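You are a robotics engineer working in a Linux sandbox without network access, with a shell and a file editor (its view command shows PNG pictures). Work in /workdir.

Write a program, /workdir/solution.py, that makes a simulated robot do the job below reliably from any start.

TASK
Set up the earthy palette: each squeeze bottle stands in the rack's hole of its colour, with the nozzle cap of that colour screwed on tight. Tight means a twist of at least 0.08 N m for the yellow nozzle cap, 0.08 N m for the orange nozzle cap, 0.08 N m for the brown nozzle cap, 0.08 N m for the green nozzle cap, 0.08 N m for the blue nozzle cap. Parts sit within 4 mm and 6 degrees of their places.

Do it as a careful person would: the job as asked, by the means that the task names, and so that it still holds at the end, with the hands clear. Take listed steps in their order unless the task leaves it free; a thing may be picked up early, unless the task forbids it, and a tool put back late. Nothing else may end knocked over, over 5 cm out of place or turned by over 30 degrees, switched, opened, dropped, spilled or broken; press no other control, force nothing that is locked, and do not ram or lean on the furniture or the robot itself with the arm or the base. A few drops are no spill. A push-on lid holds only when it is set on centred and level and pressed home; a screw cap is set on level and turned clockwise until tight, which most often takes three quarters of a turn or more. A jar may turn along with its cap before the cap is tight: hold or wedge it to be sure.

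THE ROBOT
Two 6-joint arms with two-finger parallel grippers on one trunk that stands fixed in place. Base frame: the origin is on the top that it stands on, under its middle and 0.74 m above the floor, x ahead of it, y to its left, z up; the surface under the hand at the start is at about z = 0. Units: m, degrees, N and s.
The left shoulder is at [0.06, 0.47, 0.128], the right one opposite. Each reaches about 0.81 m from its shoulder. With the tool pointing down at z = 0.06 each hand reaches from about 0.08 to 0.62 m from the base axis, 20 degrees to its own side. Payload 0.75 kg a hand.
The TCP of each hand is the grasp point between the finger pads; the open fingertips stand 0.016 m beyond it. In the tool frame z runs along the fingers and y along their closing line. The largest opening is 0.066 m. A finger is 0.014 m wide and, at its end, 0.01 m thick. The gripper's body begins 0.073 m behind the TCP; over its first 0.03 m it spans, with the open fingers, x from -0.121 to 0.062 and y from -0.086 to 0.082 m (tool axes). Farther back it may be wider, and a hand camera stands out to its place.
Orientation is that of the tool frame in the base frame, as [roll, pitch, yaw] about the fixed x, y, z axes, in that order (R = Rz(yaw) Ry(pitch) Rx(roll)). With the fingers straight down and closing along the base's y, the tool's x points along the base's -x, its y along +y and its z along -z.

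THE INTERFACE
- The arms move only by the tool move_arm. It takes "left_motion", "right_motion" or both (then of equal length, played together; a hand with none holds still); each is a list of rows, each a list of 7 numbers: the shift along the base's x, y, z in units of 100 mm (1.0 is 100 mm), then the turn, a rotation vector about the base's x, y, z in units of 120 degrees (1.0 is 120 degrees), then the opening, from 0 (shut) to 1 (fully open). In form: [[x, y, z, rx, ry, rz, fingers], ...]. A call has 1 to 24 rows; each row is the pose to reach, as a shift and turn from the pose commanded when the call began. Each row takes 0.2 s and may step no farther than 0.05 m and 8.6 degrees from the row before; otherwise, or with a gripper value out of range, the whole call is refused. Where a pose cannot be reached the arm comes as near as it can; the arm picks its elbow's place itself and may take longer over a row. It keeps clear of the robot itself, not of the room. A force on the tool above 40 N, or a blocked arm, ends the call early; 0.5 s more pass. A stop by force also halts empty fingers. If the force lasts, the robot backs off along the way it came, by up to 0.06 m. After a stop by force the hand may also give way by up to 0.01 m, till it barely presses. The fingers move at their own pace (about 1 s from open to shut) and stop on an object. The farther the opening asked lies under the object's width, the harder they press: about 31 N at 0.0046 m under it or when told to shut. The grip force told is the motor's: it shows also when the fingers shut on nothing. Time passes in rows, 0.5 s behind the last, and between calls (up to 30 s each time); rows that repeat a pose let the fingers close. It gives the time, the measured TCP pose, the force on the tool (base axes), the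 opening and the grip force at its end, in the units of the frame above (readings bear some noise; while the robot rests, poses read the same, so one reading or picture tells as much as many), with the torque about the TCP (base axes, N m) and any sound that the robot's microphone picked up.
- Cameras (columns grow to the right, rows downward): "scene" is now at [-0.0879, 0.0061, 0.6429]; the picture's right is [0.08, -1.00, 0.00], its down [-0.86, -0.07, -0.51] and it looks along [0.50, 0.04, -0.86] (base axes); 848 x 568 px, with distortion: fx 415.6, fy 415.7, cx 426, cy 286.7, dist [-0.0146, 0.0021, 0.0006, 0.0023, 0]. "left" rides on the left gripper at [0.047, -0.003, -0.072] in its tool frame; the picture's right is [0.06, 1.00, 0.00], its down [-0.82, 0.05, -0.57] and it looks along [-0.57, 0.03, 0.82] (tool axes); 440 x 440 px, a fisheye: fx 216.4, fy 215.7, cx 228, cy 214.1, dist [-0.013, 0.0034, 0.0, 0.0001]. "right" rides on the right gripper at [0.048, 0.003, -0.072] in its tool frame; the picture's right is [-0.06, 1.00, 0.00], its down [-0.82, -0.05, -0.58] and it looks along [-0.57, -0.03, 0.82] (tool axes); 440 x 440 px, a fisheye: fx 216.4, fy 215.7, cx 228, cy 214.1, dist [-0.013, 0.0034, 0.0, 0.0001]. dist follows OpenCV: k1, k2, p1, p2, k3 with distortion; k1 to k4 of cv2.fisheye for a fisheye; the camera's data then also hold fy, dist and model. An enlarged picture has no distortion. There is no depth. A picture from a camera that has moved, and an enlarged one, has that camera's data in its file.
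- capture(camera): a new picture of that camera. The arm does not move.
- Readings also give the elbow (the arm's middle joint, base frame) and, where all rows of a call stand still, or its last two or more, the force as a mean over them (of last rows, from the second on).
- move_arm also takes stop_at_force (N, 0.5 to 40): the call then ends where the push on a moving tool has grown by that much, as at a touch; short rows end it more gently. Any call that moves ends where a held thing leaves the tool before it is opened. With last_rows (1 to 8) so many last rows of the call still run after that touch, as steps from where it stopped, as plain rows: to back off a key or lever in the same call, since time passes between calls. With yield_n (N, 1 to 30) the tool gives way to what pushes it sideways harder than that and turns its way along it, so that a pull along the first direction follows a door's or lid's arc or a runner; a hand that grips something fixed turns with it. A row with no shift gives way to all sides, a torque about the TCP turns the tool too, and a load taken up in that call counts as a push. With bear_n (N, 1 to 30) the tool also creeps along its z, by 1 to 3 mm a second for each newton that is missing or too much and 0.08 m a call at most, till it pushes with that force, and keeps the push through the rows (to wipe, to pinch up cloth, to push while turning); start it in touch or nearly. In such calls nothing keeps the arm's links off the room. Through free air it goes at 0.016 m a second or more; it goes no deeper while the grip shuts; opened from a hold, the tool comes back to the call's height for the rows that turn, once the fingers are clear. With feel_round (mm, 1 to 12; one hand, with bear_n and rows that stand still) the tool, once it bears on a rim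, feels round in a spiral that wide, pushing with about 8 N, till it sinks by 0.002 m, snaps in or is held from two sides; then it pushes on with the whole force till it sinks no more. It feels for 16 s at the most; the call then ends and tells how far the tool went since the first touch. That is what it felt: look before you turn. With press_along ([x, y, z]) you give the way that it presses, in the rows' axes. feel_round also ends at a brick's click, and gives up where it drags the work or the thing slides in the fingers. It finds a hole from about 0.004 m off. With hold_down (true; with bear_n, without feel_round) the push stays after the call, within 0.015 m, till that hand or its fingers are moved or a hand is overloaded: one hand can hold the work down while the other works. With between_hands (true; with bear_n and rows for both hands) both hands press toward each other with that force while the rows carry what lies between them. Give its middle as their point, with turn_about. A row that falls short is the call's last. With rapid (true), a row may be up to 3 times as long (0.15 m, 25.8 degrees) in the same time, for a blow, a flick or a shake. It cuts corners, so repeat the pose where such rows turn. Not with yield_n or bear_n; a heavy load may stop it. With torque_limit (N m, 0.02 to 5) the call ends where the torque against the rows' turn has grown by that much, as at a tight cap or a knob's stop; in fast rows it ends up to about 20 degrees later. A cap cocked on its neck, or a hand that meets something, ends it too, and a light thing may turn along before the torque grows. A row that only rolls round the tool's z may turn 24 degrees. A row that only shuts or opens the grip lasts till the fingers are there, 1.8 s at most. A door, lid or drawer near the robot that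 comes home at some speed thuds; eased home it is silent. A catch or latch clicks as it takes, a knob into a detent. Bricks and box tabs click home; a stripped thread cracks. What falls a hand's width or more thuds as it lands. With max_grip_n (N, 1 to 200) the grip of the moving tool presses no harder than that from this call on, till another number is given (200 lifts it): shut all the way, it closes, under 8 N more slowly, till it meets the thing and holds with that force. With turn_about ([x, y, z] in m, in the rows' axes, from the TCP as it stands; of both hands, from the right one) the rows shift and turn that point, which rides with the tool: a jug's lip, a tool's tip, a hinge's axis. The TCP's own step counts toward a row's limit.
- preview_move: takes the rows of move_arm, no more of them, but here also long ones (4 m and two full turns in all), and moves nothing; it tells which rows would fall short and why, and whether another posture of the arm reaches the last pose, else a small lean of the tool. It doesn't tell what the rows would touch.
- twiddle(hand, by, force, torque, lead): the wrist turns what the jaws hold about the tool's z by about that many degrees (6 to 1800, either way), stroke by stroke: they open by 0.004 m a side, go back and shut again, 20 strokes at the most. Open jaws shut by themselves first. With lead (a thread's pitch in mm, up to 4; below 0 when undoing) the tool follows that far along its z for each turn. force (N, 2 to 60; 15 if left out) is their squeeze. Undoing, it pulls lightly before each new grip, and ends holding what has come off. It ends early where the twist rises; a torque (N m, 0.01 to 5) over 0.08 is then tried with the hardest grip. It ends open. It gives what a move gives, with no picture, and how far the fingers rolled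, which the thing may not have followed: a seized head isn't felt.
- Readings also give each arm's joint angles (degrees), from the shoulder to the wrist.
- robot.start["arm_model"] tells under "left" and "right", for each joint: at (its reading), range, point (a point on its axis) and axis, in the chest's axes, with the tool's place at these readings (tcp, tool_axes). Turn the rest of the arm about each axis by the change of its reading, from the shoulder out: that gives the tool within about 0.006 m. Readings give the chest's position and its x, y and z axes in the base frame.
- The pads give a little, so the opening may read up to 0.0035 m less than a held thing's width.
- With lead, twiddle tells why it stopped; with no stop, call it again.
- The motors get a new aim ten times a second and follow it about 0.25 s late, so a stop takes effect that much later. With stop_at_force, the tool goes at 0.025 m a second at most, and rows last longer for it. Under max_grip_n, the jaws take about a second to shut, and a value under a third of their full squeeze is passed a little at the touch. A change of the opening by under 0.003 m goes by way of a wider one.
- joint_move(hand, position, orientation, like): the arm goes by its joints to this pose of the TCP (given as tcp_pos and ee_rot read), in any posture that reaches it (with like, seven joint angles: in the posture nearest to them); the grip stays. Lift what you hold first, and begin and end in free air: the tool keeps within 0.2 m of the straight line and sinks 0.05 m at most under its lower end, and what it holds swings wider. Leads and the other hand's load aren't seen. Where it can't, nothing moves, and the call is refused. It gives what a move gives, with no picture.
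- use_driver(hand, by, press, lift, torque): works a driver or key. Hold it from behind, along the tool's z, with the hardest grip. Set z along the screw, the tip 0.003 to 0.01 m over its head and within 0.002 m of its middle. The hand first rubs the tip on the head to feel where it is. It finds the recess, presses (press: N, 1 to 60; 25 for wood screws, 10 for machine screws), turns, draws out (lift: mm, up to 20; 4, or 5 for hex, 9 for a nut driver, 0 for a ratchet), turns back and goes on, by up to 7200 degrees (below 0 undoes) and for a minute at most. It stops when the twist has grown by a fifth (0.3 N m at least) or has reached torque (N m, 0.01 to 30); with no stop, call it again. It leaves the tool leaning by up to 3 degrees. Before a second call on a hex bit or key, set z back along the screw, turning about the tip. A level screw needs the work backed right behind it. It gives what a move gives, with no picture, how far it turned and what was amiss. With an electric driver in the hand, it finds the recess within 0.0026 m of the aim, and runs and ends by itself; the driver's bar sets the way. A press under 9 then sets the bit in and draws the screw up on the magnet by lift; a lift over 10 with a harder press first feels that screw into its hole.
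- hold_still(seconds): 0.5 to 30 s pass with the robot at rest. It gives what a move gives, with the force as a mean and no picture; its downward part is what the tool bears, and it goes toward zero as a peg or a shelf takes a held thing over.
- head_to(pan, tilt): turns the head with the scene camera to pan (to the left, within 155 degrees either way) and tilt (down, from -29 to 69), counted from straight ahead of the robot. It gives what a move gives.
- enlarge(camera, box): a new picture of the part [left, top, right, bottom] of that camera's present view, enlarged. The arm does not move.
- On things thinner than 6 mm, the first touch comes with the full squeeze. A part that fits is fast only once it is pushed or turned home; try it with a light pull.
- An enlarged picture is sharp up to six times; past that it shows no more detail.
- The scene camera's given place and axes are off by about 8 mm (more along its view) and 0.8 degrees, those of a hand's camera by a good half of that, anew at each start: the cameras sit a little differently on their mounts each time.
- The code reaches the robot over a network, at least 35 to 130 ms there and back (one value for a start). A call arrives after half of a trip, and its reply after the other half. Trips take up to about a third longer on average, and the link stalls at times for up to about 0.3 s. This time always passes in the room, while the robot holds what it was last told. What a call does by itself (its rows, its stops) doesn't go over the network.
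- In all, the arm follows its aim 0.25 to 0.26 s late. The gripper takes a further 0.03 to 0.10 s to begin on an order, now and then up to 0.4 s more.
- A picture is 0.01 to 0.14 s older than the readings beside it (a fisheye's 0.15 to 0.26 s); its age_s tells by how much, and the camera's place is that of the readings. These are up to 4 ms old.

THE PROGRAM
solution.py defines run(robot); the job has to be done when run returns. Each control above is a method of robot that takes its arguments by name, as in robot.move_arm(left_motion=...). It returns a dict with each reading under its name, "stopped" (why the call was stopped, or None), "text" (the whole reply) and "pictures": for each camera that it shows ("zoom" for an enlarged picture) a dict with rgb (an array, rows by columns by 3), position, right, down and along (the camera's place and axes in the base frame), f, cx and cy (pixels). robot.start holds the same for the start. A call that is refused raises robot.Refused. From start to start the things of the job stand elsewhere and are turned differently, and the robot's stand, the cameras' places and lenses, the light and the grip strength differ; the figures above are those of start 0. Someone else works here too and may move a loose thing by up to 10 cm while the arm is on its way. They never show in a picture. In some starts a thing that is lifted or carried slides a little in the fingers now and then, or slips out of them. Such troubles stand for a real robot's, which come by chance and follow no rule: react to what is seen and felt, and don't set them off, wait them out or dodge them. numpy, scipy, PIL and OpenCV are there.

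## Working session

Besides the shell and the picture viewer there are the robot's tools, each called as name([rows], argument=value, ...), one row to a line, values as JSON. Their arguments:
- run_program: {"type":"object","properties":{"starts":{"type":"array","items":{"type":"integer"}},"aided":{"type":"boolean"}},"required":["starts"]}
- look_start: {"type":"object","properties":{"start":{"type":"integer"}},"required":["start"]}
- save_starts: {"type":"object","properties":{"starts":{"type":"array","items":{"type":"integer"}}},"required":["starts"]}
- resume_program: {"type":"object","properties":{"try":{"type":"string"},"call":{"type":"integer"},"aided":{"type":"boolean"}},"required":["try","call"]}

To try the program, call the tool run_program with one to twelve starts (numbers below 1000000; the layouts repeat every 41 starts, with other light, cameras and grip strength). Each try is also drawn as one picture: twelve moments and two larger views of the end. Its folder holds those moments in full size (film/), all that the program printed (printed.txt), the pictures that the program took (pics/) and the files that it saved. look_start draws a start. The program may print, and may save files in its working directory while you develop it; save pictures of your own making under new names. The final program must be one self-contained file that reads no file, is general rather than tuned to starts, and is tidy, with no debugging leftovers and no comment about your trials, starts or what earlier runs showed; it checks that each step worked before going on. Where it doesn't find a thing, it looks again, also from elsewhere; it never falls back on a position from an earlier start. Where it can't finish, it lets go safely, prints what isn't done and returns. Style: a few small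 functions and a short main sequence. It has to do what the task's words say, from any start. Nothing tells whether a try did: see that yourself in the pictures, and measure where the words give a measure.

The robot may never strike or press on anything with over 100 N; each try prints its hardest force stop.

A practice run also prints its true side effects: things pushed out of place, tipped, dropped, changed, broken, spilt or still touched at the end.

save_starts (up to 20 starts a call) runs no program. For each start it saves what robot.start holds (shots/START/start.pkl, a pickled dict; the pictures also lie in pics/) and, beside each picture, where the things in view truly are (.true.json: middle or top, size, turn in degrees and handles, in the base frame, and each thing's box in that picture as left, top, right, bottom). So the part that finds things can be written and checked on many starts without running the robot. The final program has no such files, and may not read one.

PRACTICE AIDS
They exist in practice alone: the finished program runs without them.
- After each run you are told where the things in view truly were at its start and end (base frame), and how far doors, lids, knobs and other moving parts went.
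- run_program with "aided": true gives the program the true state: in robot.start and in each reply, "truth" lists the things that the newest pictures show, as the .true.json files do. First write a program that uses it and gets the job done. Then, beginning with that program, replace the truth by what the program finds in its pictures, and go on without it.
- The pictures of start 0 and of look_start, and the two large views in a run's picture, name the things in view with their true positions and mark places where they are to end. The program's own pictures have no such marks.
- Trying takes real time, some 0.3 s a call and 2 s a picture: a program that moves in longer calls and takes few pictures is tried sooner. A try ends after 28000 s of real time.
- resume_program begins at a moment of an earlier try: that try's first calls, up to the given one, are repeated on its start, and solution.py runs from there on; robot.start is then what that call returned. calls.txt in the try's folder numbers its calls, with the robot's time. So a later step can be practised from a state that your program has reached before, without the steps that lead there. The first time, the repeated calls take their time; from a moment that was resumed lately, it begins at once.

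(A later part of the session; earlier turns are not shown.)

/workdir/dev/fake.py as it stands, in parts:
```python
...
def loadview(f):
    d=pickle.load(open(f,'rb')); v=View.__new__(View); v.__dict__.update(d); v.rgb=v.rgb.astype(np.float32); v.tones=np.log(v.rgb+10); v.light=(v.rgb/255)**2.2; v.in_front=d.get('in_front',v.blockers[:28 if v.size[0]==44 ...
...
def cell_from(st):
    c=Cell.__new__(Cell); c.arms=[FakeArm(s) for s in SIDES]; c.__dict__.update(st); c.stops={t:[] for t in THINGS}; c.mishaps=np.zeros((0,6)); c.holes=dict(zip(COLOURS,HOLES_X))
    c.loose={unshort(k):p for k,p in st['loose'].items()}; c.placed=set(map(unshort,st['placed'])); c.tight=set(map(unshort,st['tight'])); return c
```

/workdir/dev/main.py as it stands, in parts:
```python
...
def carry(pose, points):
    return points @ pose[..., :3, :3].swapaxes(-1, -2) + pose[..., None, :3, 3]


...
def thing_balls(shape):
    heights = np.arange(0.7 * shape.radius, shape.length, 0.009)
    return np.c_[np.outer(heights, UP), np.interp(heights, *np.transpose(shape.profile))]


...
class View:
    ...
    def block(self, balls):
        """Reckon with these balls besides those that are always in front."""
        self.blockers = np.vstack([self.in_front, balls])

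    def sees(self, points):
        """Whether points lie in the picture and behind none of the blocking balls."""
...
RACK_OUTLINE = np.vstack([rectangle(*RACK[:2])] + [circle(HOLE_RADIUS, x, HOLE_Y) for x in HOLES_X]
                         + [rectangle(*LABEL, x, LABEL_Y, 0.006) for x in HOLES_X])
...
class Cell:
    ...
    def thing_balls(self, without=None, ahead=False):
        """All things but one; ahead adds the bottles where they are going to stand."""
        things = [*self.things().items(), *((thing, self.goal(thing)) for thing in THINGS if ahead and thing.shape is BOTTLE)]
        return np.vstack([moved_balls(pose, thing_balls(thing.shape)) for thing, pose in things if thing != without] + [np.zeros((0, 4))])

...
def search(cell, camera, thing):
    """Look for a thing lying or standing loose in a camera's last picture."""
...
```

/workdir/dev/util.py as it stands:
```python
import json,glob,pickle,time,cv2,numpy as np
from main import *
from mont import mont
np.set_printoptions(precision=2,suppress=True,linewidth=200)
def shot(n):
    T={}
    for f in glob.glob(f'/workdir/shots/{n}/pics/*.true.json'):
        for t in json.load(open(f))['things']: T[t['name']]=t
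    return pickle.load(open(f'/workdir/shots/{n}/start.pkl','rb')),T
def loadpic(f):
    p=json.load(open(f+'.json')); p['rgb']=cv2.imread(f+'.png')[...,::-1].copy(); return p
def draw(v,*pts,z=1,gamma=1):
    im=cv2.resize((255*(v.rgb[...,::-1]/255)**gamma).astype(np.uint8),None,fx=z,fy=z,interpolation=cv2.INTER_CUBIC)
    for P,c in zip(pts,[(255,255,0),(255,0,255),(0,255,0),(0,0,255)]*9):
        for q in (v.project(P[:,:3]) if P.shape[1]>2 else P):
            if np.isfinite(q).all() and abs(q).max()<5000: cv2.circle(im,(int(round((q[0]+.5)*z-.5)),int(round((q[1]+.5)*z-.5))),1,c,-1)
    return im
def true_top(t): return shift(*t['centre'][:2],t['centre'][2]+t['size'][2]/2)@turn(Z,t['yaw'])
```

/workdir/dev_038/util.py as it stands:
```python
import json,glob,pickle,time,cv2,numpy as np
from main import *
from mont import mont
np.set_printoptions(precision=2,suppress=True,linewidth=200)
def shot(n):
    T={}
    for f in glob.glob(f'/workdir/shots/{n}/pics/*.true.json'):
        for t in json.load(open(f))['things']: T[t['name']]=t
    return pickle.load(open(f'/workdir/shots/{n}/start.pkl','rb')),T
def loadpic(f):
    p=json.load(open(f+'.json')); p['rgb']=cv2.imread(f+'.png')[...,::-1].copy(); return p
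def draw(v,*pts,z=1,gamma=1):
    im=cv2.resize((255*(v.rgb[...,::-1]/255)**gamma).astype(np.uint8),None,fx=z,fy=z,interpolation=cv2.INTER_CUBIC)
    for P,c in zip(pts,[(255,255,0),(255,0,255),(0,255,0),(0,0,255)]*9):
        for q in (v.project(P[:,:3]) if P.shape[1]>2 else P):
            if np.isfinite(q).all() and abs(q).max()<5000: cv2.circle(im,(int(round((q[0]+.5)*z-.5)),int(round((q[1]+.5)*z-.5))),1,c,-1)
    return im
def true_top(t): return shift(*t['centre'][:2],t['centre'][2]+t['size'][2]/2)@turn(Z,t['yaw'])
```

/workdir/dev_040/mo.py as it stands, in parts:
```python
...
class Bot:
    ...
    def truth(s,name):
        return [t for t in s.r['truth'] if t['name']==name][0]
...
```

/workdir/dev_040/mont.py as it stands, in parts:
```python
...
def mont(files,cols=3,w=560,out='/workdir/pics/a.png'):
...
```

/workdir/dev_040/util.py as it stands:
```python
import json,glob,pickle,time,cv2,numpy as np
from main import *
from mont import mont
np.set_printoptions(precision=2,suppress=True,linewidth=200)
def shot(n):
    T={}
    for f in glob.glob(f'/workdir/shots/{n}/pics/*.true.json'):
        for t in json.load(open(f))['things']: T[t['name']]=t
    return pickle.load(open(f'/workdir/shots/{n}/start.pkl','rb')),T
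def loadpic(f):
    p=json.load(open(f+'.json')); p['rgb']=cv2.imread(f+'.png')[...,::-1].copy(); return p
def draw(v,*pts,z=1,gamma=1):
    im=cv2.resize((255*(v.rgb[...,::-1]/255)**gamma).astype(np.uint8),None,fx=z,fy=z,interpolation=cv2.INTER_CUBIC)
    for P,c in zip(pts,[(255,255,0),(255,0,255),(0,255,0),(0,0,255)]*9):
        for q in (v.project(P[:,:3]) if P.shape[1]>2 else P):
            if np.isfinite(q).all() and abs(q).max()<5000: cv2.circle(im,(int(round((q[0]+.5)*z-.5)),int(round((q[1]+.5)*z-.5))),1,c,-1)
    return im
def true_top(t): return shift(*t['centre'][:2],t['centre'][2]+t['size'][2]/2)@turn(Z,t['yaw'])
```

run_program(starts=[131,411,412,415,417,419,422,425,426,433,439], aided=true)

```text
start 131: the program ran to its end; ended at 1166 s after 592 calls; force stops 0; side effects: none; picture: runs/044_start131/film.png
truly, at the start (base frame, m): paint bottle rack middle [0.295, 0.017, 0.031], turned 46.0 degrees; yellow squeeze bottle middle [0.122, 0.222, 0.02], turned -88.0 degrees; orange squeeze bottle middle [0.542, 0.329, 0.051], turned 76.0 degrees; brown squeeze bottle middle [0.436, 0.207, 0.065], turned 44.0 degrees; green squeeze bottle middle [0.273, 0.211, 0.065], turned 33.0 degrees; blue squeeze bottle middle [0.227, 0.361, 0.065], turned -163.0 degrees; yellow nozzle cap middle [0.264, -0.373, 0.011], turned -6.0 degrees; orange nozzle cap middle [0.484, -0.213, 0.037], turned 11.0 degrees; brown nozzle cap middle [0.152, -0.282, 0.011], turned -148.0 degrees; green nozzle cap middle [0.537, -0.252, 0.023], turned -115.0 degrees; blue nozzle cap middle [0.429, -0.31, 0.037], turned 91.0 degrees; bottle work board middle [0.359, 0.048, 0.007], turned -90.0 degrees; palette leaflet middle [0.627, 0.048, 0.133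], turned -90.0 degrees
truly, at the end (base frame, m): paint bottle rack middle [0.295, 0.017, 0.031], turned 46.0 degrees; yellow squeeze bottle middle [0.203, -0.071, 0.073], turned -141.0 degrees; orange squeeze bottle middle [0.247, -0.026, 0.073], turned 54.0 degrees; brown squeeze bottle middle [0.29, 0.023, 0.073], turned 66.0 degrees; green squeeze bottle middle [0.334, 0.068, 0.073], turned 29.0 degrees; blue squeeze bottle middle [0.378, 0.114, 0.073], turned 113.0 degrees; yellow nozzle cap middle [0.203, -0.071, 0.133], turned -119.0 degrees; orange nozzle cap middle [0.247, -0.025, 0.133], turned 13.0 degrees; brown nozzle cap middle [0.29, 0.023, 0.133], turned -12.0 degrees; green nozzle cap middle [0.334, 0.068, 0.133], turned -20.0 degrees; blue nozzle cap middle [0.378, 0.114, 0.133], turned 70.0 degrees
Setback: there is no free way for the left arm
Setback: the orange cap is no longer there
Done.

start 411: the program ran to its end; ended at 916 s after 491 calls; force stops 0; side effects: none; picture: runs/044_start411/film.png
truly, at the start (base frame, m): paint bottle rack middle [0.302, -0.002, 0.031], turned -90.0 degrees; yellow squeeze bottle middle [0.389, 0.017, 0.065], turned -164.0 degrees; orange squeeze bottle middle [0.358, 0.434, 0.02], turned 0.0 degrees; brown squeeze bottle middle [0.123, 0.088, 0.051], turned -10.0 degrees; green squeeze bottle middle [0.385, 0.279, 0.065], turned 162.0 degrees; blue squeeze bottle middle [0.228, 0.399, 0.051], turned -131.0 degrees; yellow nozzle cap middle [0.197, -0.164, 0.037], turned -136.0 degrees; orange nozzle cap middle [0.415, -0.133, 0.037], turned 65.0 degrees; brown nozzle cap middle [0.18, -0.076, 0.037], turned 101.0 degrees; green nozzle cap middle [0.361, -0.199,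 0.037], turned 125.0 degrees; blue nozzle cap middle [0.241, -0.347, 0.037], turned -143.0 degrees; bottle work board middle [0.309, -0.002, 0.007], turned -90.0 degrees; palette leaflet middle [0.578, -0.025, 0.133], turned -91.0 degrees
truly, at the end (base frame, m): paint bottle rack middle [0.277, -0.005, 0.031], turned -98.0 degrees; yellow squeeze bottle middle [0.304, 0.122, 0.073], turned 163.0 degrees; orange squeeze bottle middle [0.293, 0.058, 0.073], turned -158.0 degrees; brown squeeze bottle middle [0.284, -0.005, 0.073], turned 19.0 degrees; green squeeze bottle middle [0.274, -0.068, 0.073], turned 154.0 degrees; blue squeeze bottle middle [0.265, -0.132, 0.073], turned -98.0 degrees; yellow nozzle cap middle [0.304, 0.122, 0.133], turned -6.0 degrees; orange nozzle cap middle [0.293, 0.058, 0.133], turned -8.0 degrees; brown nozzle cap middle [0.284, -0.005, 0.133], turned -1.0 degrees; green nozzle cap middle [0.274, -0.068, 0.133], turned 137.0 degrees; blue nozzle cap middle [0.265, -0.132, 0.133], turned -137.0 degrees
Setback: the blue bottle has left the fingers
Done.

start 412: the program ran to its end; ended at 910 s after 525 calls; force stops 0; side effects: none; picture: runs/044_start412/film.png
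truly, at the start (base frame, m): paint bottle rack middle [0.244, 0.144, 0.031], turned 178.0 degrees; yellow squeeze bottle middle [0.445, 0.042, 0.065], turned 101.0 degrees; orange squeeze bottle middle [0.361, 0.331, 0.065], turned -48.0 degrees; brown squeeze bottle middle [0.19, 0.373, 0.065], turned 96.0 degrees; green squeeze bottle middle [0.46, 0.332, 0.065], turned 62.0 degrees; blue squeeze bottle middle [0.56, 0.397, 0.02], turned 91.0 degrees; yellow nozzle cap middle [0.276, 0.041, 0.037], turned 65.0 degrees; orange nozzle cap middle [0.214, -0.002, 0.037], turned 30.0 degrees; brown nozzle cap middle [0.35, -0.327, 0.037], turned 120.0 degrees; green nozzle cap middle [0.212, -0.223, 0.037], turned 73.0 degrees; blue nozzle cap middle [0.209, -0.094, 0.037], turned -70.0 degrees; bottle work board middle [0.342, 0.039, 0.007], turned -89.0 degrees; palette leaflet middle [0.625, 0.039, 0.133], turned -90.0 degrees
truly, at the end (base frame, m): paint bottle rack middle [0.244, 0.145, 0.031], turned 177.0 degrees; yellow squeeze bottle middle [0.37, 0.132, 0.073], turned -160.0 degrees; orange squeeze bottle middle [0.307, 0.135, 0.073], turned -178.0 degrees; brown squeeze bottle middle [0.243, 0.139, 0.073], turned 74.0 degrees; green squeeze bottle middle [0.18, 0.142, 0.073], turned -31.0 degrees; blue squeeze bottle middle [0.115, 0.145, 0.073], turned 2.0 degrees; yellow nozzle cap middle [0.37, 0.132, 0.133], turned -70.0 degrees; orange nozzle cap middle [0.307, 0.135, 0.133], turned -40.0 degrees; brown nozzle cap middle [0.243, 0.139, 0.133], turned 122.0 degrees; green nozzle cap middle [0.18, 0.142, 0.133], turned 4.0 degrees; blue nozzle cap middle [0.115, 0.145, 0.133], turned 177.0 degrees
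Done.

start 415: the program ran to its end; ended at 965 s after 530 calls; force stops 0; side effects: none; picture: runs/044_start415/film.png
truly, at the start (base frame, m): paint bottle rack middle [0.244, 0.006, 0.031], turned -91.0 degrees; yellow squeeze bottle middle [0.449, 0.309, 0.051], turned 96.0 degrees; orange squeeze bottle middle [0.341, 0.152, 0.065], turned 75.0 degrees; brown squeeze bottle middle [0.117, 0.035, 0.065], turned 59.0 degrees; green squeeze bottle middle [0.116, 0.126, 0.065], turned -161.0 degrees; blue squeeze bottle middle [0.346, 0.218, 0.065], turned 1.0 degrees; yellow nozzle cap middle [0.362, -0.122, 0.037], turned 53.0 degrees; orange nozzle cap middle [0.365, -0.309, 0.037], turned 96.0 degrees; brown nozzle cap middle [0.391, -0.014, 0.037], turned 166.0 degrees; green nozzle cap middle [0.102, -0.203, 0.037], turned -87.0 degrees; blue nozzle cap middle [0.131, -0.115, 0.037], turned -175.0 degrees; palette leaflet middle [0.525, 0.047, 0.133], turned -89.0 degrees; bottle work board middle [0.251, 0.006, 0.007], turned -91.0 degrees
truly, at the end (base frame, m): paint bottle rack middle [0.244, 0.006, 0.031], turned -91.0 degrees; yellow squeeze bottle middle [0.253, 0.133, 0.073], turned -148.0 degrees; orange squeeze bottle middle [0.251, 0.069, 0.073], turned 51.0 degrees; brown squeeze bottle middle [0.251, 0.007, 0.073], turned -16.0 degrees; green squeeze bottle middle [0.251, -0.059, 0.073], turned -179.0 degrees; blue squeeze bottle middle [0.25, -0.123, 0.073], turned -109.0 degrees; yellow nozzle cap middle [0.253, 0.133, 0.133], turned 110.0 degrees; orange nozzle cap middle [0.251, 0.069, 0.133], turned 162.0 degrees; brown nozzle cap middle [0.251, 0.007, 0.133], turned 32.0 degrees; green nozzle cap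 middle [0.251, -0.059, 0.133], turned -131.0 degrees; blue nozzle cap middle [0.25, -0.123, 0.133], turned 93.0 degrees; palette leaflet middle [0.525, 0.047, 0.133], turned -89.0 degrees
Setback: the yellow cap is no longer there
Done.

start 417: the program ran to its end; ended at 859 s after 482 calls; force stops 0; side effects: none; picture: runs/044_start417/film.png
truly, at the start (base frame, m): paint bottle rack middle [0.308, -0.033, 0.031], turned -112.0 degrees; yellow squeeze bottle middle [0.275, 0.18, 0.065], turned -71.0 degrees; orange squeeze bottle middle [0.265, 0.291, 0.065], turned 162.0 degrees; brown squeeze bottle middle [0.182, 0.302, 0.065], turned -10.0 degrees; green squeeze bottle middle [0.357, 0.365, 0.051], turned 73.0 degrees; blue squeeze bottle middle [0.077, 0.204, 0.051], turned 89.0 degrees; yellow nozzle cap middle [0.305, -0.456, 0.023], turned -14.0 degrees; orange nozzle cap middle [0.272, -0.406, 0.037], turned 88.0 degrees; brown nozzle cap middle [0.17, -0.064, 0.037], turned 82.0 degrees; green nozzle cap middle [0.386, -0.413, 0.037], turned -111.0 degrees; blue nozzle cap middle [0.109, -0.165, 0.037], turned -11.0 degrees; bottle work board middle [0.259, -0.052, 0.007], turned -90.0 degrees; palette leaflet middle [0.534, -0.065, 0.133], turned -91.0 degrees
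truly, at the end (base frame, m): paint bottle rack middle [0.308, -0.033, 0.031], turned -112.0 degrees; yellow squeeze bottle middle [0.362, 0.084, 0.073], turned -94.0 degrees; orange squeeze bottle middle [0.338, 0.025, 0.073], turned 133.0 degrees; brown squeeze bottle middle [0.315, -0.037, 0.073], turned 9.0 degrees; green squeeze bottle middle [0.291, -0.096, 0.073], turned 41.0 degrees; blue squeeze bottle middle [0.267, -0.156, 0.073], turned 55.0 degrees; yellow nozzle cap middle [0.362, 0.084, 0.133], turned -176.0 degrees; orange nozzle cap middle [0.338, 0.025, 0.133], turned 150.0 degrees; brown nozzle cap middle [0.315, -0.037, 0.133], turned 16.0 degrees; green nozzle cap middle [0.291, -0.096, 0.133], turned -95.0 degrees; blue nozzle cap middle [0.267, -0.156, 0.133], turned -69.0 degrees; palette leaflet middle [0.534, -0.065, 0.133], turned -91.0 degrees
Setback: the yellow cap is no longer there
Done.

start 419: the program ran to its end; ended at 892 s after 520 calls; force stops 0; side effects: none; picture: runs/044_start419/film.png
truly, at the start (base frame, m): paint bottle rack middle [0.291, -0.008, 0.031], turned -89.0 degrees; yellow squeeze bottle middle [0.448, 0.353, 0.065], turned 150.0 degrees; orange squeeze bottle middle [0.358, 0.21, 0.065], turned -144.0 degrees; brown squeeze bottle middle [0.414, 0.035, 0.065], turned 31.0 degrees; green squeeze bottle middle [0.051, 0.175, 0.02], turned -85.0 degrees; blue squeeze bottle middle [0.28, 0.321, 0.065], turned 3.0 degrees; yellow nozzle cap middle [0.274, -0.229, 0.037], turned -80.0 degrees; orange nozzle cap middle [0.421, -0.04, 0.037], turned -39.0 degrees; brown nozzle cap middle [0.174, -0.214, 0.037], turned -153.0 degrees; green nozzle cap middle [0.381, -0.096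, 0.037], turned 89.0 degrees; blue nozzle cap middle [0.151, -0.028, 0.037], turned -88.0 degrees; bottle work board middle [0.298, -0.008, 0.007], turned -89.0 degrees; palette leaflet middle [0.587, 0.043, 0.133], turned -90.0 degrees
truly, at the end (base frame, m): paint bottle rack middle [0.291, -0.008, 0.031], turned -89.0 degrees; yellow squeeze bottle middle [0.296, 0.12, 0.073], turned 71.0 degrees; orange squeeze bottle middle [0.297, 0.056, 0.073], turned 158.0 degrees; brown squeeze bottle middle [0.299, -0.007, 0.073], turned -13.0 degrees; green squeeze bottle middle [0.3, -0.073, 0.073], turned 121.0 degrees; blue squeeze bottle middle [0.3, -0.137, 0.073], turned 8.0 degrees; yellow nozzle cap middle [0.296, 0.12, 0.133], turned -139.0 degrees; orange nozzle cap middle [0.297, 0.056, 0.133], turned -8.0 degrees; brown nozzle cap middle [0.299, -0.007, 0.133], turned 177.0 degrees; green nozzle cap middle [0.3, -0.073, 0.133], turned 146.0 degrees; blue nozzle cap middle [0.3, -0.137, 0.133], turned -136.0 degrees
Setback: the green bottle is not seen in its hole
Done.

start 422: the program ran to its end; ended at 892 s after 516 calls; force stops 0; side effects: none; picture: runs/044_start422/film.png
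truly, at the start (base frame, m): paint bottle rack middle [0.331, -0.01, 0.031], turned -89.0 degrees; yellow squeeze bottle middle [0.371, 0.354, 0.065], turned -113.0 degrees; orange squeeze bottle middle [0.212, 0.107, 0.065], turned 5.0 degrees; brown squeeze bottle middle [0.46, 0.047, 0.065], turned -113.0 degrees; green squeeze bottle middle [0.365, 0.445, 0.02], turned -1.0 degrees; blue squeeze bottle middle [0.234, 0.263, 0.065], turned 66.0 degrees; yellow nozzle cap middle [0.238, -0.125, 0.037], turned 12.0 degrees; orange nozzle cap middle [0.313, -0.342, 0.037], turned -176.0 degrees; brown nozzle cap middle [0.378, -0.346, 0.037], turned 7.0 degrees; green nozzle cap middle [0.408, -0.178, 0.037], turned -49.0 degrees; blue nozzle cap middle [0.191, -0.056, 0.037], turned -4.0 degrees; bottle work board middle [0.338, -0.009, 0.007], turned -89.0 degrees; palette leaflet middle [0.634, -0.152, 0.133], turned -91.0 degrees
truly, at the end (base frame, m): paint bottle rack middle [0.331, -0.01, 0.031], turned -89.0 degrees; yellow squeeze bottle middle [0.336, 0.119, 0.073], turned -159.0 degrees; orange squeeze bottle middle [0.336, 0.055, 0.073], turned 4.0 degrees; brown squeeze bottle middle [0.339, -0.01, 0.073], turned -119.0 degrees; green squeeze bottle middle [0.34, -0.075, 0.073], turned -154.0 degrees; blue squeeze bottle middle [0.341, -0.138, 0.073], turned 77.0 degrees; yellow nozzle cap middle [0.336, 0.119, 0.133], turned -34.0 degrees; orange nozzle cap middle [0.336, 0.055, 0.133], turned -92.0 degrees; brown nozzle cap middle [0.339, -0.01, 0.133], turned 20.0 degrees; green nozzle cap middle [0.34, -0.075, 0.133], turned -31.0 degrees; blue nozzle cap middle [0.341, -0.138, 0.133], turned -59.0 degrees; palette leaflet middle [0.634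, -0.152, 0.133], turned -91.0 degrees; folded yellow t-shirt middle [0.209, 0.739, 0.031], turned -89.0 degrees; folded yellow t-shirt middle [0.201, 0.742, 0.01], turned -91.0 degrees
Setback: the brown cap is no longer there
Done.

start 425: the program ran to its end; ended at 861 s after 520 calls; force stops 0; side effects: none; picture: runs/044_start425/film.png
truly, at the start (base frame, m): paint bottle rack middle [0.294, -0.021, 0.031], turned -91.0 degrees; yellow squeeze bottle middle [0.344, 0.29, 0.065], turned -134.0 degrees; orange squeeze bottle middle [0.153, 0.223, 0.065], turned -176.0 degrees; brown squeeze bottle middle [0.406, 0.087, 0.065], turned -61.0 degrees; green squeeze bottle middle [0.197, 0.4, 0.051], turned 36.0 degrees; blue squeeze bottle middle [0.161, 0.131, 0.065], turned -8.0 degrees; yellow nozzle cap middle [0.439, -0.037, 0.037], turned 60.0 degrees; orange nozzle cap middle [0.316, -0.312, 0.037], turned -153.0 degrees; brown nozzle cap middle [0.428, -0.215, 0.037], turned 148.0 degrees; green nozzle cap middle [0.162, -0.204, 0.037], turned 66.0 degrees; blue nozzle cap middle [0.212, -0.359, 0.037], turned 37.0 degrees; bottle work board middle [0.301, -0.021, 0.007], turned -91.0 degrees; palette leaflet middle [0.577, -0.002, 0.133], turned -90.0 degrees
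truly, at the end (base frame, m): paint bottle rack middle [0.293, -0.024, 0.031], turned -91.0 degrees; yellow squeeze bottle middle [0.303, 0.105, 0.073], turned 160.0 degrees; orange squeeze bottle middle [0.302, 0.041, 0.073], turned 179.0 degrees; brown squeeze bottle middle [0.301, -0.025, 0.073], turned -80.0 degrees; green squeeze bottle middle [0.3, -0.088, 0.073], turned 180.0 degrees; blue squeeze bottle middle [0.299, -0.152, 0.073], turned -20.0 degrees; yellow nozzle cap middle [0.303, 0.105, 0.133], turned 112.0 degrees; orange nozzle cap middle [0.302, 0.041, 0.133], turned -100.0 degrees; brown nozzle cap middle [0.301, -0.025, 0.133], turned 155.0 degrees; green nozzle cap middle [0.3, -0.088, 0.133], turned 39.0 degrees; blue nozzle cap middle [0.299, -0.152, 0.133], turned 56.0 degrees
Done.

start 426: the program ran to its end; ended at 1019 s after 573 calls; force stops 0; side effects: none; picture: runs/044_start426/film.png
truly, at the start (base frame, m): paint bottle rack middle [0.179, 0.047, 0.031], turned 78.0 degrees; yellow squeeze bottle middle [0.434, 0.185, 0.065], turned 164.0 degrees; orange squeeze bottle middle [0.528, 0.335, 0.02], turned -90.0 degrees; brown squeeze bottle middle [0.397, -0.056, 0.065], turned 49.0 degrees; green squeeze bottle middle [0.225, 0.298, 0.065], turned -164.0 degrees; blue squeeze bottle middle [0.318, 0.489, 0.02], turned -1.0 degrees; yellow nozzle cap middle [0.397, -0.337, 0.037], turned -52.0 degrees; orange nozzle cap middle [0.459, -0.275, 0.037], turned -57.0 degrees; brown nozzle cap middle [0.344, -0.362, 0.023], turned 137.0 degrees; green nozzle cap middle [0.238, -0.409, 0.023], turned -163.0 degrees; blue nozzle cap middle [0.135, -0.258, 0.023], turned 59.0 degrees; bottle work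 board middle [0.305, 0.031, 0.007], turned -89.0 degrees; palette leaflet middle [0.58, -0.021, 0.133], turned -90.0 degrees
truly, at the end (base frame, m): paint bottle rack middle [0.179, 0.048, 0.031], turned 78.0 degrees; yellow squeeze bottle middle [0.145, -0.075, 0.073], turned 91.0 degrees; orange squeeze bottle middle [0.159, -0.012, 0.073], turned 72.0 degrees; brown squeeze bottle middle [0.171, 0.05, 0.073], turned 52.0 degrees; green squeeze bottle middle [0.184, 0.113, 0.073], turned 119.0 degrees; blue squeeze bottle middle [0.197, 0.176, 0.073], turned -6.0 degrees; yellow nozzle cap middle [0.145, -0.075, 0.133], turned -32.0 degrees; orange nozzle cap middle [0.159, -0.012, 0.133], turned -169.0 degrees; brown nozzle cap middle [0.171, 0.05, 0.133], turned 57.0 degrees; green nozzle cap middle [0.184, 0.113, 0.133], turned 166.0 degrees; blue nozzle cap middle [0.197, 0.176, 0.133], turned -97.0 degrees
Setback: the rack has been moved
Setback: the blue cap is no longer there
Done.

start 433: the program ran to its end; ended at 958 s after 581 calls; force stops 0; side effects: none; picture: runs/044_start433/film.png
truly, at the start (base frame, m): paint bottle rack middle [0.323, -0.027, 0.031], turned 97.0 degrees; yellow squeeze bottle middle [0.209, 0.491, 0.02], turned -1.0 degrees; orange squeeze bottle middle [0.253, 0.236, 0.065], turned -14.0 degrees; brown squeeze bottle middle [0.531, 0.401, 0.051], turned 135.0 degrees; green squeeze bottle middle [0.221, 0.155, 0.065], turned -59.0 degrees; blue squeeze bottle middle [0.391, 0.366, 0.065], turned 132.0 degrees; yellow nozzle cap middle [0.193, 0.065, 0.037], turned -141.0 degrees; orange nozzle cap middle [0.433, 0.075, 0.037], turned 65.0 degrees; brown nozzle cap middle [0.443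, -0.072, 0.037], turned 138.0 degrees; green nozzle cap middle [0.222, -0.262, 0.037], turned 178.0 degrees; blue nozzle cap middle [0.483, -0.203, 0.037], turned 100.0 degrees; bottle work board middle [0.342, 0.052, 0.007], turned -91.0 degrees; palette leaflet middle [0.634, 0.036, 0.133], turned -89.0 degrees
truly, at the end (base frame, m): paint bottle rack middle [0.322, -0.027, 0.031], turned 97.0 degrees; yellow squeeze bottle middle [0.33, -0.156, 0.073], turned -173.0 degrees; orange squeeze bottle middle [0.321, -0.093, 0.073], turned -117.0 degrees; brown squeeze bottle middle [0.314, -0.029, 0.073], turned 63.0 degrees; green squeeze bottle middle [0.306, 0.036, 0.073], turned -102.0 degrees; blue squeeze bottle middle [0.299, 0.1, 0.073], turned 33.0 degrees; yellow nozzle cap middle [0.33, -0.156, 0.133], turned 69.0 degrees; orange nozzle cap middle [0.321, -0.093, 0.133], turned -8.0 degrees; brown nozzle cap middle [0.314, -0.029, 0.133], turned 114.0 degrees; green nozzle cap middle [0.306, 0.036, 0.133], turned 172.0 degrees; blue nozzle cap middle [0.299, 0.1, 0.133], turned -11.0 degrees
Done.

start 439: the program ran to its end; ended at 919 s after 507 calls; force stops 0; side effects: none; picture: runs/044_start439/film.png
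truly, at the start (base frame, m): paint bottle rack middle [0.335, 0.01, 0.031], turned 83.0 degrees; yellow squeeze bottle middle [0.346, 0.358, 0.065], turned -88.0 degrees; orange squeeze bottle middle [0.478, 0.172, 0.065], turned -78.0 degrees; brown squeeze bottle middle [0.197, 0.167, 0.065], turned -73.0 degrees; green squeeze bottle middle [0.572, 0.448, 0.02], turned 92.0 degrees; blue squeeze bottle middle [0.327, 0.46, 0.051], turned -143.0 degrees; yellow nozzle cap middle [0.431, -0.129, 0.037], turned 55.0 degrees; orange nozzle cap middle [0.216, -0.131, 0.037], turned -112.0 degrees; brown nozzle cap middle [0.365, -0.314, 0.037], turned 88.0 degrees; green nozzle cap middle [0.467, -0.329, 0.037], turned -89.0 degrees; blue nozzle cap middle [0.494, -0.156, 0.037], turned 80.0 degrees; bottle work board middle [0.352, 0.02, 0.007], turned -89.0 degrees; palette leaflet middle [0.635, 0.022, 0.133], turned -89.0 degrees
truly, at the end (base frame, m): paint bottle rack middle [0.335, 0.01, 0.031], turned 83.0 degrees; yellow squeeze bottle middle [0.313, -0.117, 0.073], turned -106.0 degrees; orange squeeze bottle middle [0.319, -0.051, 0.073], turned -71.0 degrees; brown squeeze bottle middle [0.327, 0.012, 0.073], turned -43.0 degrees; green squeeze bottle middle [0.335, 0.076, 0.073], turned 11.0 degrees; blue squeeze bottle middle [0.342, 0.139, 0.073], turned 83.0 degrees; yellow nozzle cap middle [0.313, -0.117, 0.133], turned 50.0 degrees; orange nozzle cap middle [0.319, -0.051, 0.133], turned 134.0 degrees; brown nozzle cap middle [0.327, 0.012, 0.133], turned 105.0 degrees; green nozzle cap middle [0.335, 0.076, 0.133], turned -112.0 degrees; blue nozzle cap middle [0.342, 0.139, 0.133], turned 6.0 degrees
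Setback: the blue cap is no longer there
Done.
```

```bash
cd /workdir/runs; sed -n 19,52p 044_start411/log.txt | cut -c1-150; echo; grep -B7 -A8 "not seen" 044_start419/log.txt | cut -c1-150; echo;  grep -B8 -A8 "rack has been" 044_start426/log.txt | cut -c1-150
```

```text
 119 MOVE brB left cost 2.4 home lean 0 tilts [10. 10.] real 206
 144   locate brB [-0.2 -0.7  1.6] tilt 0/0 v024
 155    hold [ 0.6 -0.6  0.9] tilt 1/1 pinch [-1.3  0.9  7.9] [ -9.5   0.3 -56.5] True v025
 168    sink True [ 0.8 -0.6  0.9] 
 176    in place brB 0.66 v026
 176 MOVE yeB left cost 2.6 home lean 0 tilts [20. 20.] real 259
 186   locate yeB [ 0.2 -1.2 -0.2] tilt 0/0 v027
 198    hold [ 0.5 -1.3 -0.6] tilt 0/0 pinch [0.6 0.8 7.7] [-19.6   0.1 -53.8] True v028
 207    sink True [ 0.  -0.6 -0.1] 
 214    in place yeB 0.61 v029
 214 MOVE blB left cost 6.1 home lean 0 tilts [30. 30.] real 306
 224   locate blB [-0.4 -0.1  1.1] tilt 0/0 v030
 239 SETBACK the blue bottle has left the fingers
 239 RECOVER
 250   find_rack 0.84 [ 0.9 -0.2  0.   0.   0.  -0.2]
 250   locate blB [-0.3 -0.1  0.6] tilt 0/0 v031
 250 MOVE blB right cost 2.1 home lean 0 tilts [0. 0.] real 355
 260   locate blB [ 0.7 -0.1  0.1] tilt 0/0 v032
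 271    hold [0.2 0.3 0.8] tilt 0/0 pinch [ 0.8 -0.9  6.6] [  0.3   0.2 -57.3] True v033
 279    sink True [0.8 0.4 0.6] 
 285    in place blB 0.67 v034
 285 MOVE grB left cost 6.8 home lean 0 tilts [20. 20.] real 401
 293   locate grB [-0.8 -0.2  0.6] tilt 0/0 v035
 306    hold [0.3 0.4 0.1] tilt 1/1 pinch [-1.7 -0.3 10.9] [ 19.8   0.1 -53.8] True v036
 316    sink True [ 0.9  0.  -0.8] 
 325    in place grB 0.64 v037
 325 MOVE orB left cost 7.7 home lean 0 tilts [29.4 60. ] real 456
 334   locate orB [-1.5 -0.3 -2.5] tilt 91/90 v038
 350    hold [ 0.8 -0.4  1.2] tilt 1/2 pinch [0.3 0.7 7.2] [-49.   -0.5 -29.7] True v039
 361    sink True [-0.4 -0.7  0.3] 
 369    in place orB 0.63 v040
 369 MOVE grC right cost 2.2 home lean 0 tilts [0. 0.] real 506
 375   locate grC [0.4 0.6 1. ] tilt 0/0 v041
 387    hold [0.4 0.7 0.8] tilt 1/0 pinch [-0.4 -1.3  8. ] [ -0.1   0.1 -57.3] True v042

 490     spin 20 tz 0.14 [0.3, 0.1, 22.3] [0.299, -0.008, 0.133] 162.0
 491     spin 20 tz 0.19 [3.7, 6.5, 24.5] [0.299, -0.008, 0.133] 165.0
 491     spin 20 tz 0.21 [-1.5, -2.6, 20.4] [0.299, -0.007, 0.133] 170.0
 495 TIGHT brC rel 170.0
 499 MOVE grC right cost 7.0 home lean 0 tilts [0. 0.] real 647
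 505   locate grC [-0.5  1.2 -0.3] tilt 0/0 v048
 516    hold [ 1.6  0.6 -0.1] tilt 1/1 pinch [-1.2 -0.2  8.1] [ -1.1  -0.1 -57.3] True v049
 516 SETBACK the green bottle is not seen in its hole
 516 RECOVER
 522   locate grB NONE v050
 522   locate grB NONE v051
 522    in place grB 0.61 v052
 522 MOVE grC right cost 3.2 [ 430. -345.   14.] lean 0 tilts [-1.  0.] real 701
 534    hold [-0.9 -0.3 -3.2] tilt 2/2 pinch [-1.5  1.4 11.9] [ -0.8  -0.3 -57.3] True v053
 546 MOVE grC right cost 2.2 home lean 0 tilts [0. 0.] real 722
 550   locate grC [-1.9 -0.4 -0.9] tilt 0/0 v054

 214   locate yeB [ 2.  -4.7  2.2] tilt 0/0 v030
 226    hold [-1.1 -1.9  2.3] tilt 0/0 pinch [-0.2 -0.3  5.3] [ -9.   -0.5 -56.6] True v031
 239    sink True [ 0.4 -1.2  2.4] 
 246    in place yeB 0.64 v032
 246 MOVE blB left cost 4.4 home lean 0 tilts [38.1 50. ] real 349
 255   locate blB [ 3.3 -3.  -0.6] tilt 91/90 v033
 272    hold [-1.5 -2.7  3.6] tilt 1/0 pinch [-1.  -0.6  7.1] [-44.2  -0.3 -36.5] True v034
 272   find_rack 0.60 [-11.5 -69.    0.    0.   -0.    0. ]
 272 SETBACK the rack has been moved
 272 RECOVER
 284   find_rack 0.79 [ 5.   2.2  0.   0.  -0.  -0.1]
 284 MOVE blB left cost 4.6 [430. 270.  14.] lean 0 tilts [-1. 50.] real 405
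 295    hold [ 1.2 -5.3  4.5] tilt 1/2 pinch [-0.1 -0.2  6.9] [-43.9  -0.2 -36.8] True v035
 308 MOVE blB left cost 2.1 home lean 0 tilts [0. 0.] real 438
 315   locate blB [ 2.5 -4.3  1.5] tilt 0/0 v036
 325    hold [ 0.8 -2.8  1.5] tilt 0/0 pinch [ 1.2 -0.4  6.4] [ -0.4  -0.2 -57.3] True v037
 337    sink True [ 0.3 -1.7  1. ] 
```

```bash
cd /workdir/runs; awk '$2>222 && $2<252' 044_start411/trace.txt | cut -c1-170; grep -i "sound\|SOUND" 044_start411/log.txt | head; cd ../dev; cat > t44.py <<'EOF'
from fake import *
import sys
ims=[]
for f in sys.argv[1:]:
    v=loadview('/workdir/runs/%s.pkl'%f); c=cell_from(v.cell)
    o=carry(c.rack,RACK_OUTLINE[:,:3]); v.block(c.thing_balls()); s=v.sees(o)
    ims.append(draw(v,o[s],o[~s],z=2,gamma=.8))
    print(f,{k:(np.round(t['centre'],3).tolist(),t['yaw'],t['tilt']) for k,t in v.truth.items() if 'rack' in k or 'blue sq' in k or 'green sq' in k})
mont(ims,2,750)
EOF
OMP_NUM_THREADS=1 python t44.py 044_start411/v030 044_start411/v031 044_start419/v049 044_start426/v034
```

```text
99 224.0 l 19 [226.6 405.5 134.4] q [  -7.   -26.5  138.5   25.3   81.7 -121.6] F [12.8, 1.3, 2.8] T [0.07, 0.28, -0.18] w 63.8 
102 226.9 l 2 [226.8 405.9 121.2] q [  -7.1  -24.4  139.8   25.4   79.6 -123.4] F [1.1, 0.1, 6.8] T [-0.03, 0.29, -0.09] w 63.8 
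103 228.4 l 4 [227.5 405.7  80.7] q [  -7.1  -18.9  144.5   26.6   70.7 -128.2] F [1.1, 0.1, 7.8] T [-0.01, 0.3, -0.14] w 63.8 
104 229.4 l 2 [227.3 405.   61.8] q [  -7.   -15.9  146.6   27.6   66.1 -130.4] F [1.8, 1.4, 7.8] T [0.0, 0.3, -0.21] w 63.8 
105 231.2 l 1 [226.9 404.3  61.5] q [  -7.   -15.9  146.8   27.8   66.  -130.9] F [4.4, 4.6, 11.5] T [-0.04, 0.21, -0.18] w 39.0 
106 233.0 l 6 [227.3 404.5 128.4] q [  -6.9  -24.9  138.8   25.5   81.1 -122.7] F [0.5, -1.3, -11.1] T [-0.04, -0.32, 0.15] w 20.3 
107 238.6 l 23 [ 313.7 -136.9  141.7] q [68.1 49.2 33.3 -2.7 69.4  2.6] F [-11.1, 32.7, -7.0] T [0.26, 0.13, 0.0] w 19.8 
109 241.0 l 1 [ 313.3 -136.4  143. ] q [68.1 49.4 32.8 -2.8 70.   2.6] F [-12.1, 27.2, -9.4] T [-0.23, -0.2, 0.03] w 34.8 
110 243.1 l 7 [ 310.8 -139.   208.5] q [68.4 44.1 32.6 -2.7 68.1  2.8] F [2.8, -5.3, -5.7] T [-0.25, 0.02, -0.04] w 34.8 
111 247.6 l 19 [379.5 420.2 269.5] q [ 9.7 -7.3 90.4 -1.4 95.6  0.8] F [14.6, -3.3, 6.6] T [-0.06, -0.38, -0.01] w 34.8 
044_start411/v030 {'paint bottle rack': ([0.302, -0.002, 0.031], -90.0, 0), 'green squeeze bottle': ([0.385, 0.279, 0.065], 162.0, 0), 'blue squeeze bottle': ([0.228, 0.399, 0.051], -131.0, 0)}
044_start411/v031 {'paint bottle rack': ([0.277, -0.005, 0.031], -98.0, 0), 'green squeeze bottle': ([0.385, 0.279, 0.065], 162.0, 0), 'blue squeeze bottle': ([0.319, -0.14, 0.065], -92.0, 0)}
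044_start419/v049 {'paint bottle rack': ([0.291, -0.009, 0.031], -89.0, 0), 'green squeeze bottle': ([0.3, -0.073, 0.073], 141.0, 0), 'blue squeeze bottle': ([0.301, -0.137, 0.073], 8.0, 0)}
044_start426/v034 {'paint bottle rack': ([0.179, 0.047, 0.031], 78.0, 0), 'green squeeze bottle': ([0.185, 0.112, 0.073], 178.0, 0), 'blue squeeze bottle': ([0.195, 0.173, 0.149], 76.0, 0)}
```

View /workdir/pics/a.png

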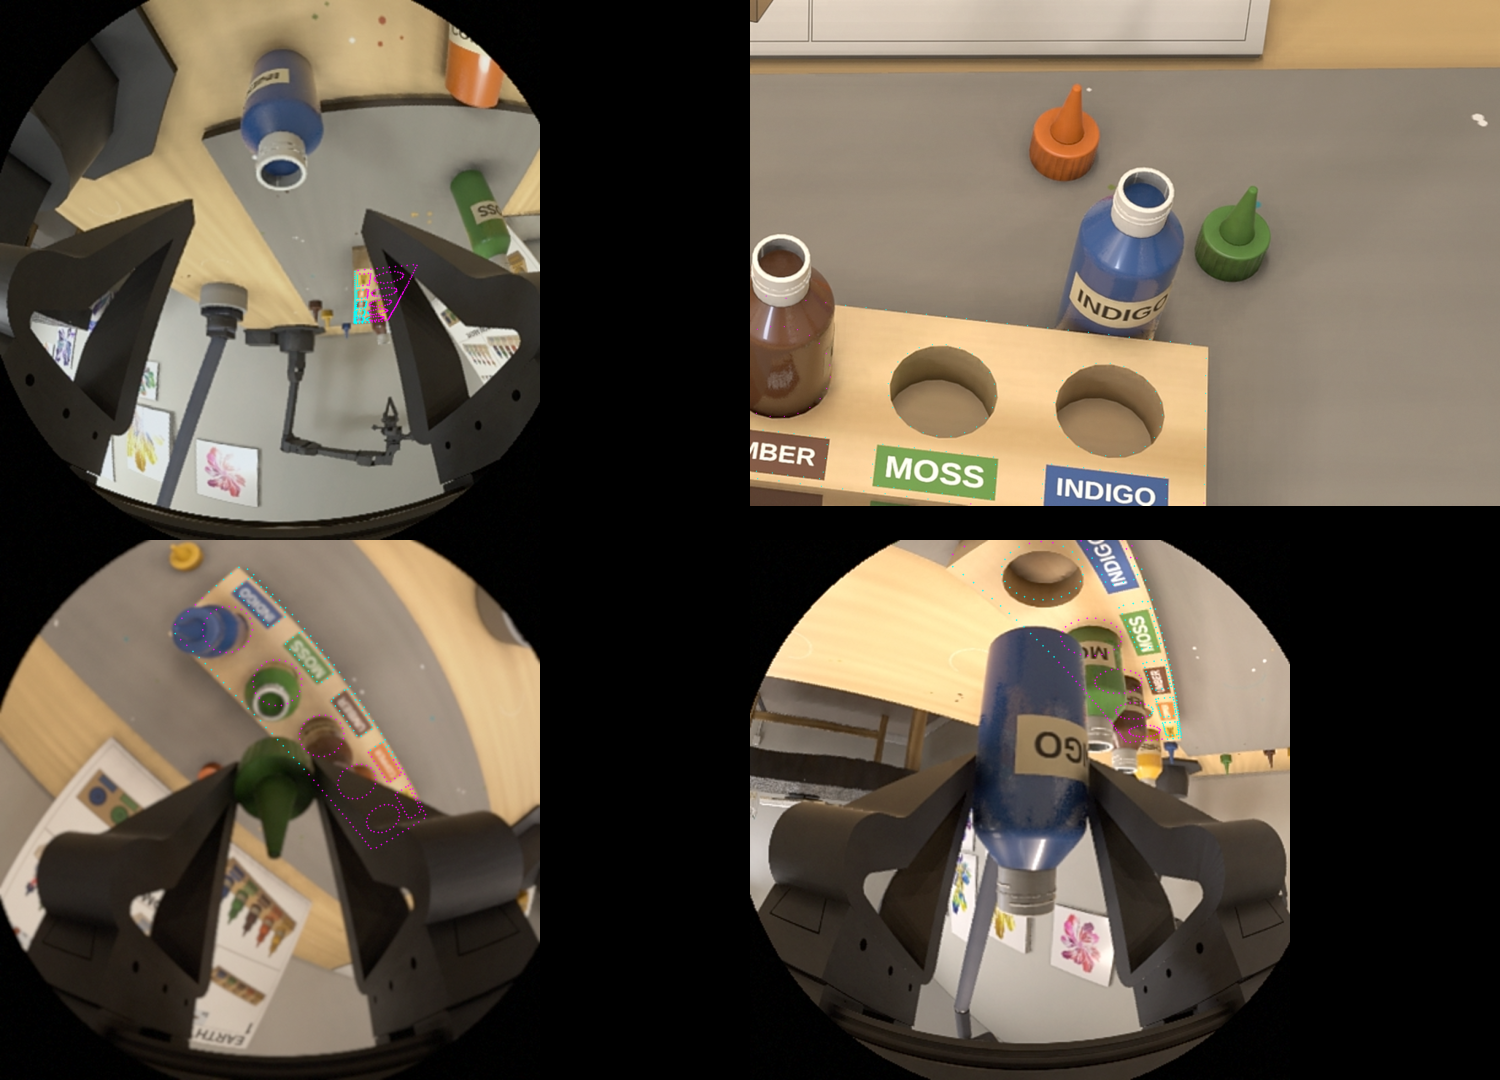

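```bash
cd /workdir/dev; cat > t45.py <<'EOF'
import glob,re,sys
for d in sorted(glob.glob('/workdir/runs/0[34]*_*')):
    try: L=open(d+'/trace.txt').read().split('\n')
    except: continue
    last={}
    for i,l in enumerate(L):
        m=re.match(r'\d+ (\S+) (\w) (\d+) \[(.*?)\].* w (\S+) ?(.*)',l)
        if not m: continue
        w=float(m[5]); z=float(m[4].split()[2]); p=last.get(m[2])
        if p and int(m[3])>1 and ((26<p[0]<28.6 and w<p[0]-2) or (38.6<p[0]<40 and w<p[0]-2 and w<36.5) or 'left the tool' in m[6]):
            nxt=[re.search(r'\] w (\S+)',k)[1] for k in L[i+1:i+3] if k]
            print(d[14:],m[1],'rows',m[3],'z %.0f->%.0f'%(p[1],z),'w',p[0],w,nxt,'prev rows',p[2],m[6][:22])
        last[m[2]]=(w,z,m[3])
EOF
python t45.py; echo; grep -h " hold " ../runs/04*/log.txt | python -c "
import sys,re,numpy as np
R=[]
for l in sys.stdin:
    m=re.search(r'pinch \[(.*?)\]',l); R.append([float(x) for x in m[1].split()])
R=np.array(R); d=np.hypot(R[:,0],R[:,2]-8); print(len(d),np.percentile(d,[50,90,97,99,100]),np.sort(d)[-20:].round(0))"
```

```text
032_start1 197.1 rows 6 z 75->141 w 39.5 0.0 ['15.3', '15.3'] prev rows 1 stopped in row 6 (left
032_start4 173.8 rows 6 z 62->132 w 38.8 0.1 ['15.1', '15.1'] prev rows 1 stopped in row 6 (left
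032_start4 230.2 rows 6 z 73->138 w 39.1 0.4 ['15.2', '15.2'] prev rows 1 stopped in row 6 (righ
036_start6 406.3 rows 6 z 40->109 w 38.7 0.0 ['15.1', '15.1'] prev rows 1 stopped in row 6 (left
037_start3 287.7 rows 18 z 95->97 w 36.4 0.1 ['15.2', '15.2'] prev rows 5 stopped in row 3 (left
037_start3 312.9 rows 6 z 26->93 w 38.6 0.0 ['14.9', '14.9'] prev rows 1 stopped in row 6 (left
038_start21 278.2 rows 6 z 24->95 w 38.9 0.1 ['14.9', '14.9'] prev rows 1 stopped in row 6 (left
038_start44 256.3 rows 18 z 92->94 w 39.7 0.0 ['14.9', '14.9'] prev rows 5 stopped in row 3 (left
039_start47 195.5 rows 6 z 78->148 w 38.7 0.0 ['15.3', '15.3'] prev rows 1 stopped in row 6 (left
039_start70 181.4 rows 6 z 84->155 w 38.7 0.0 ['15.1', '15.1'] prev rows 1 stopped in row 6 (left
040_start49 254.0 rows 6 z 62->131 w 39.3 0.1 ['14.9', '14.9'] prev rows 1 stopped in row 6 (left
040_start50 319.9 rows 6 z 27->98 w 38.7 0.1 ['15.1', '15.1'] prev rows 1 stopped in row 6 (left
040_start50 401.2 rows 6 z 83->152 w 39.2 18.2 ['0.2', '14.9'] prev rows 1 
040_start50 402.1 rows 9 z 152->159 w 18.2 0.2 ['14.9', '14.9'] prev rows 6 stopped in row 2 (righ
041_start54 157.8 rows 6 z 79->151 w 38.9 0.0 ['15.3', '15.3'] prev rows 1 stopped in row 6 (left
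041_start54 261.8 rows 6 z 23->93 w 39.2 17.8 ['0.1', '15.2'] prev rows 1 
041_start54 263.7 rows 16 z 93->99 w 17.8 0.1 ['15.2', '15.2'] prev rows 6 stopped in row 1 (left
042_start93 152.9 rows 6 z 74->142 w 39.2 0.0 ['14.9', '14.9'] prev rows 1 stopped in row 6 (left
044_start411 233.0 rows 6 z 62->128 w 39.0 20.3 ['19.8', '34.8'] prev rows 1 

763 [ 1.84390889  3.75579367  5.82912038 10.43373415 26.337236  ] [ 6.  6.  6.  7.  7.  7.  7.  8.  8.  9. 10. 10. 11. 12. 12. 13. 13. 16.
 26. 26.]
```

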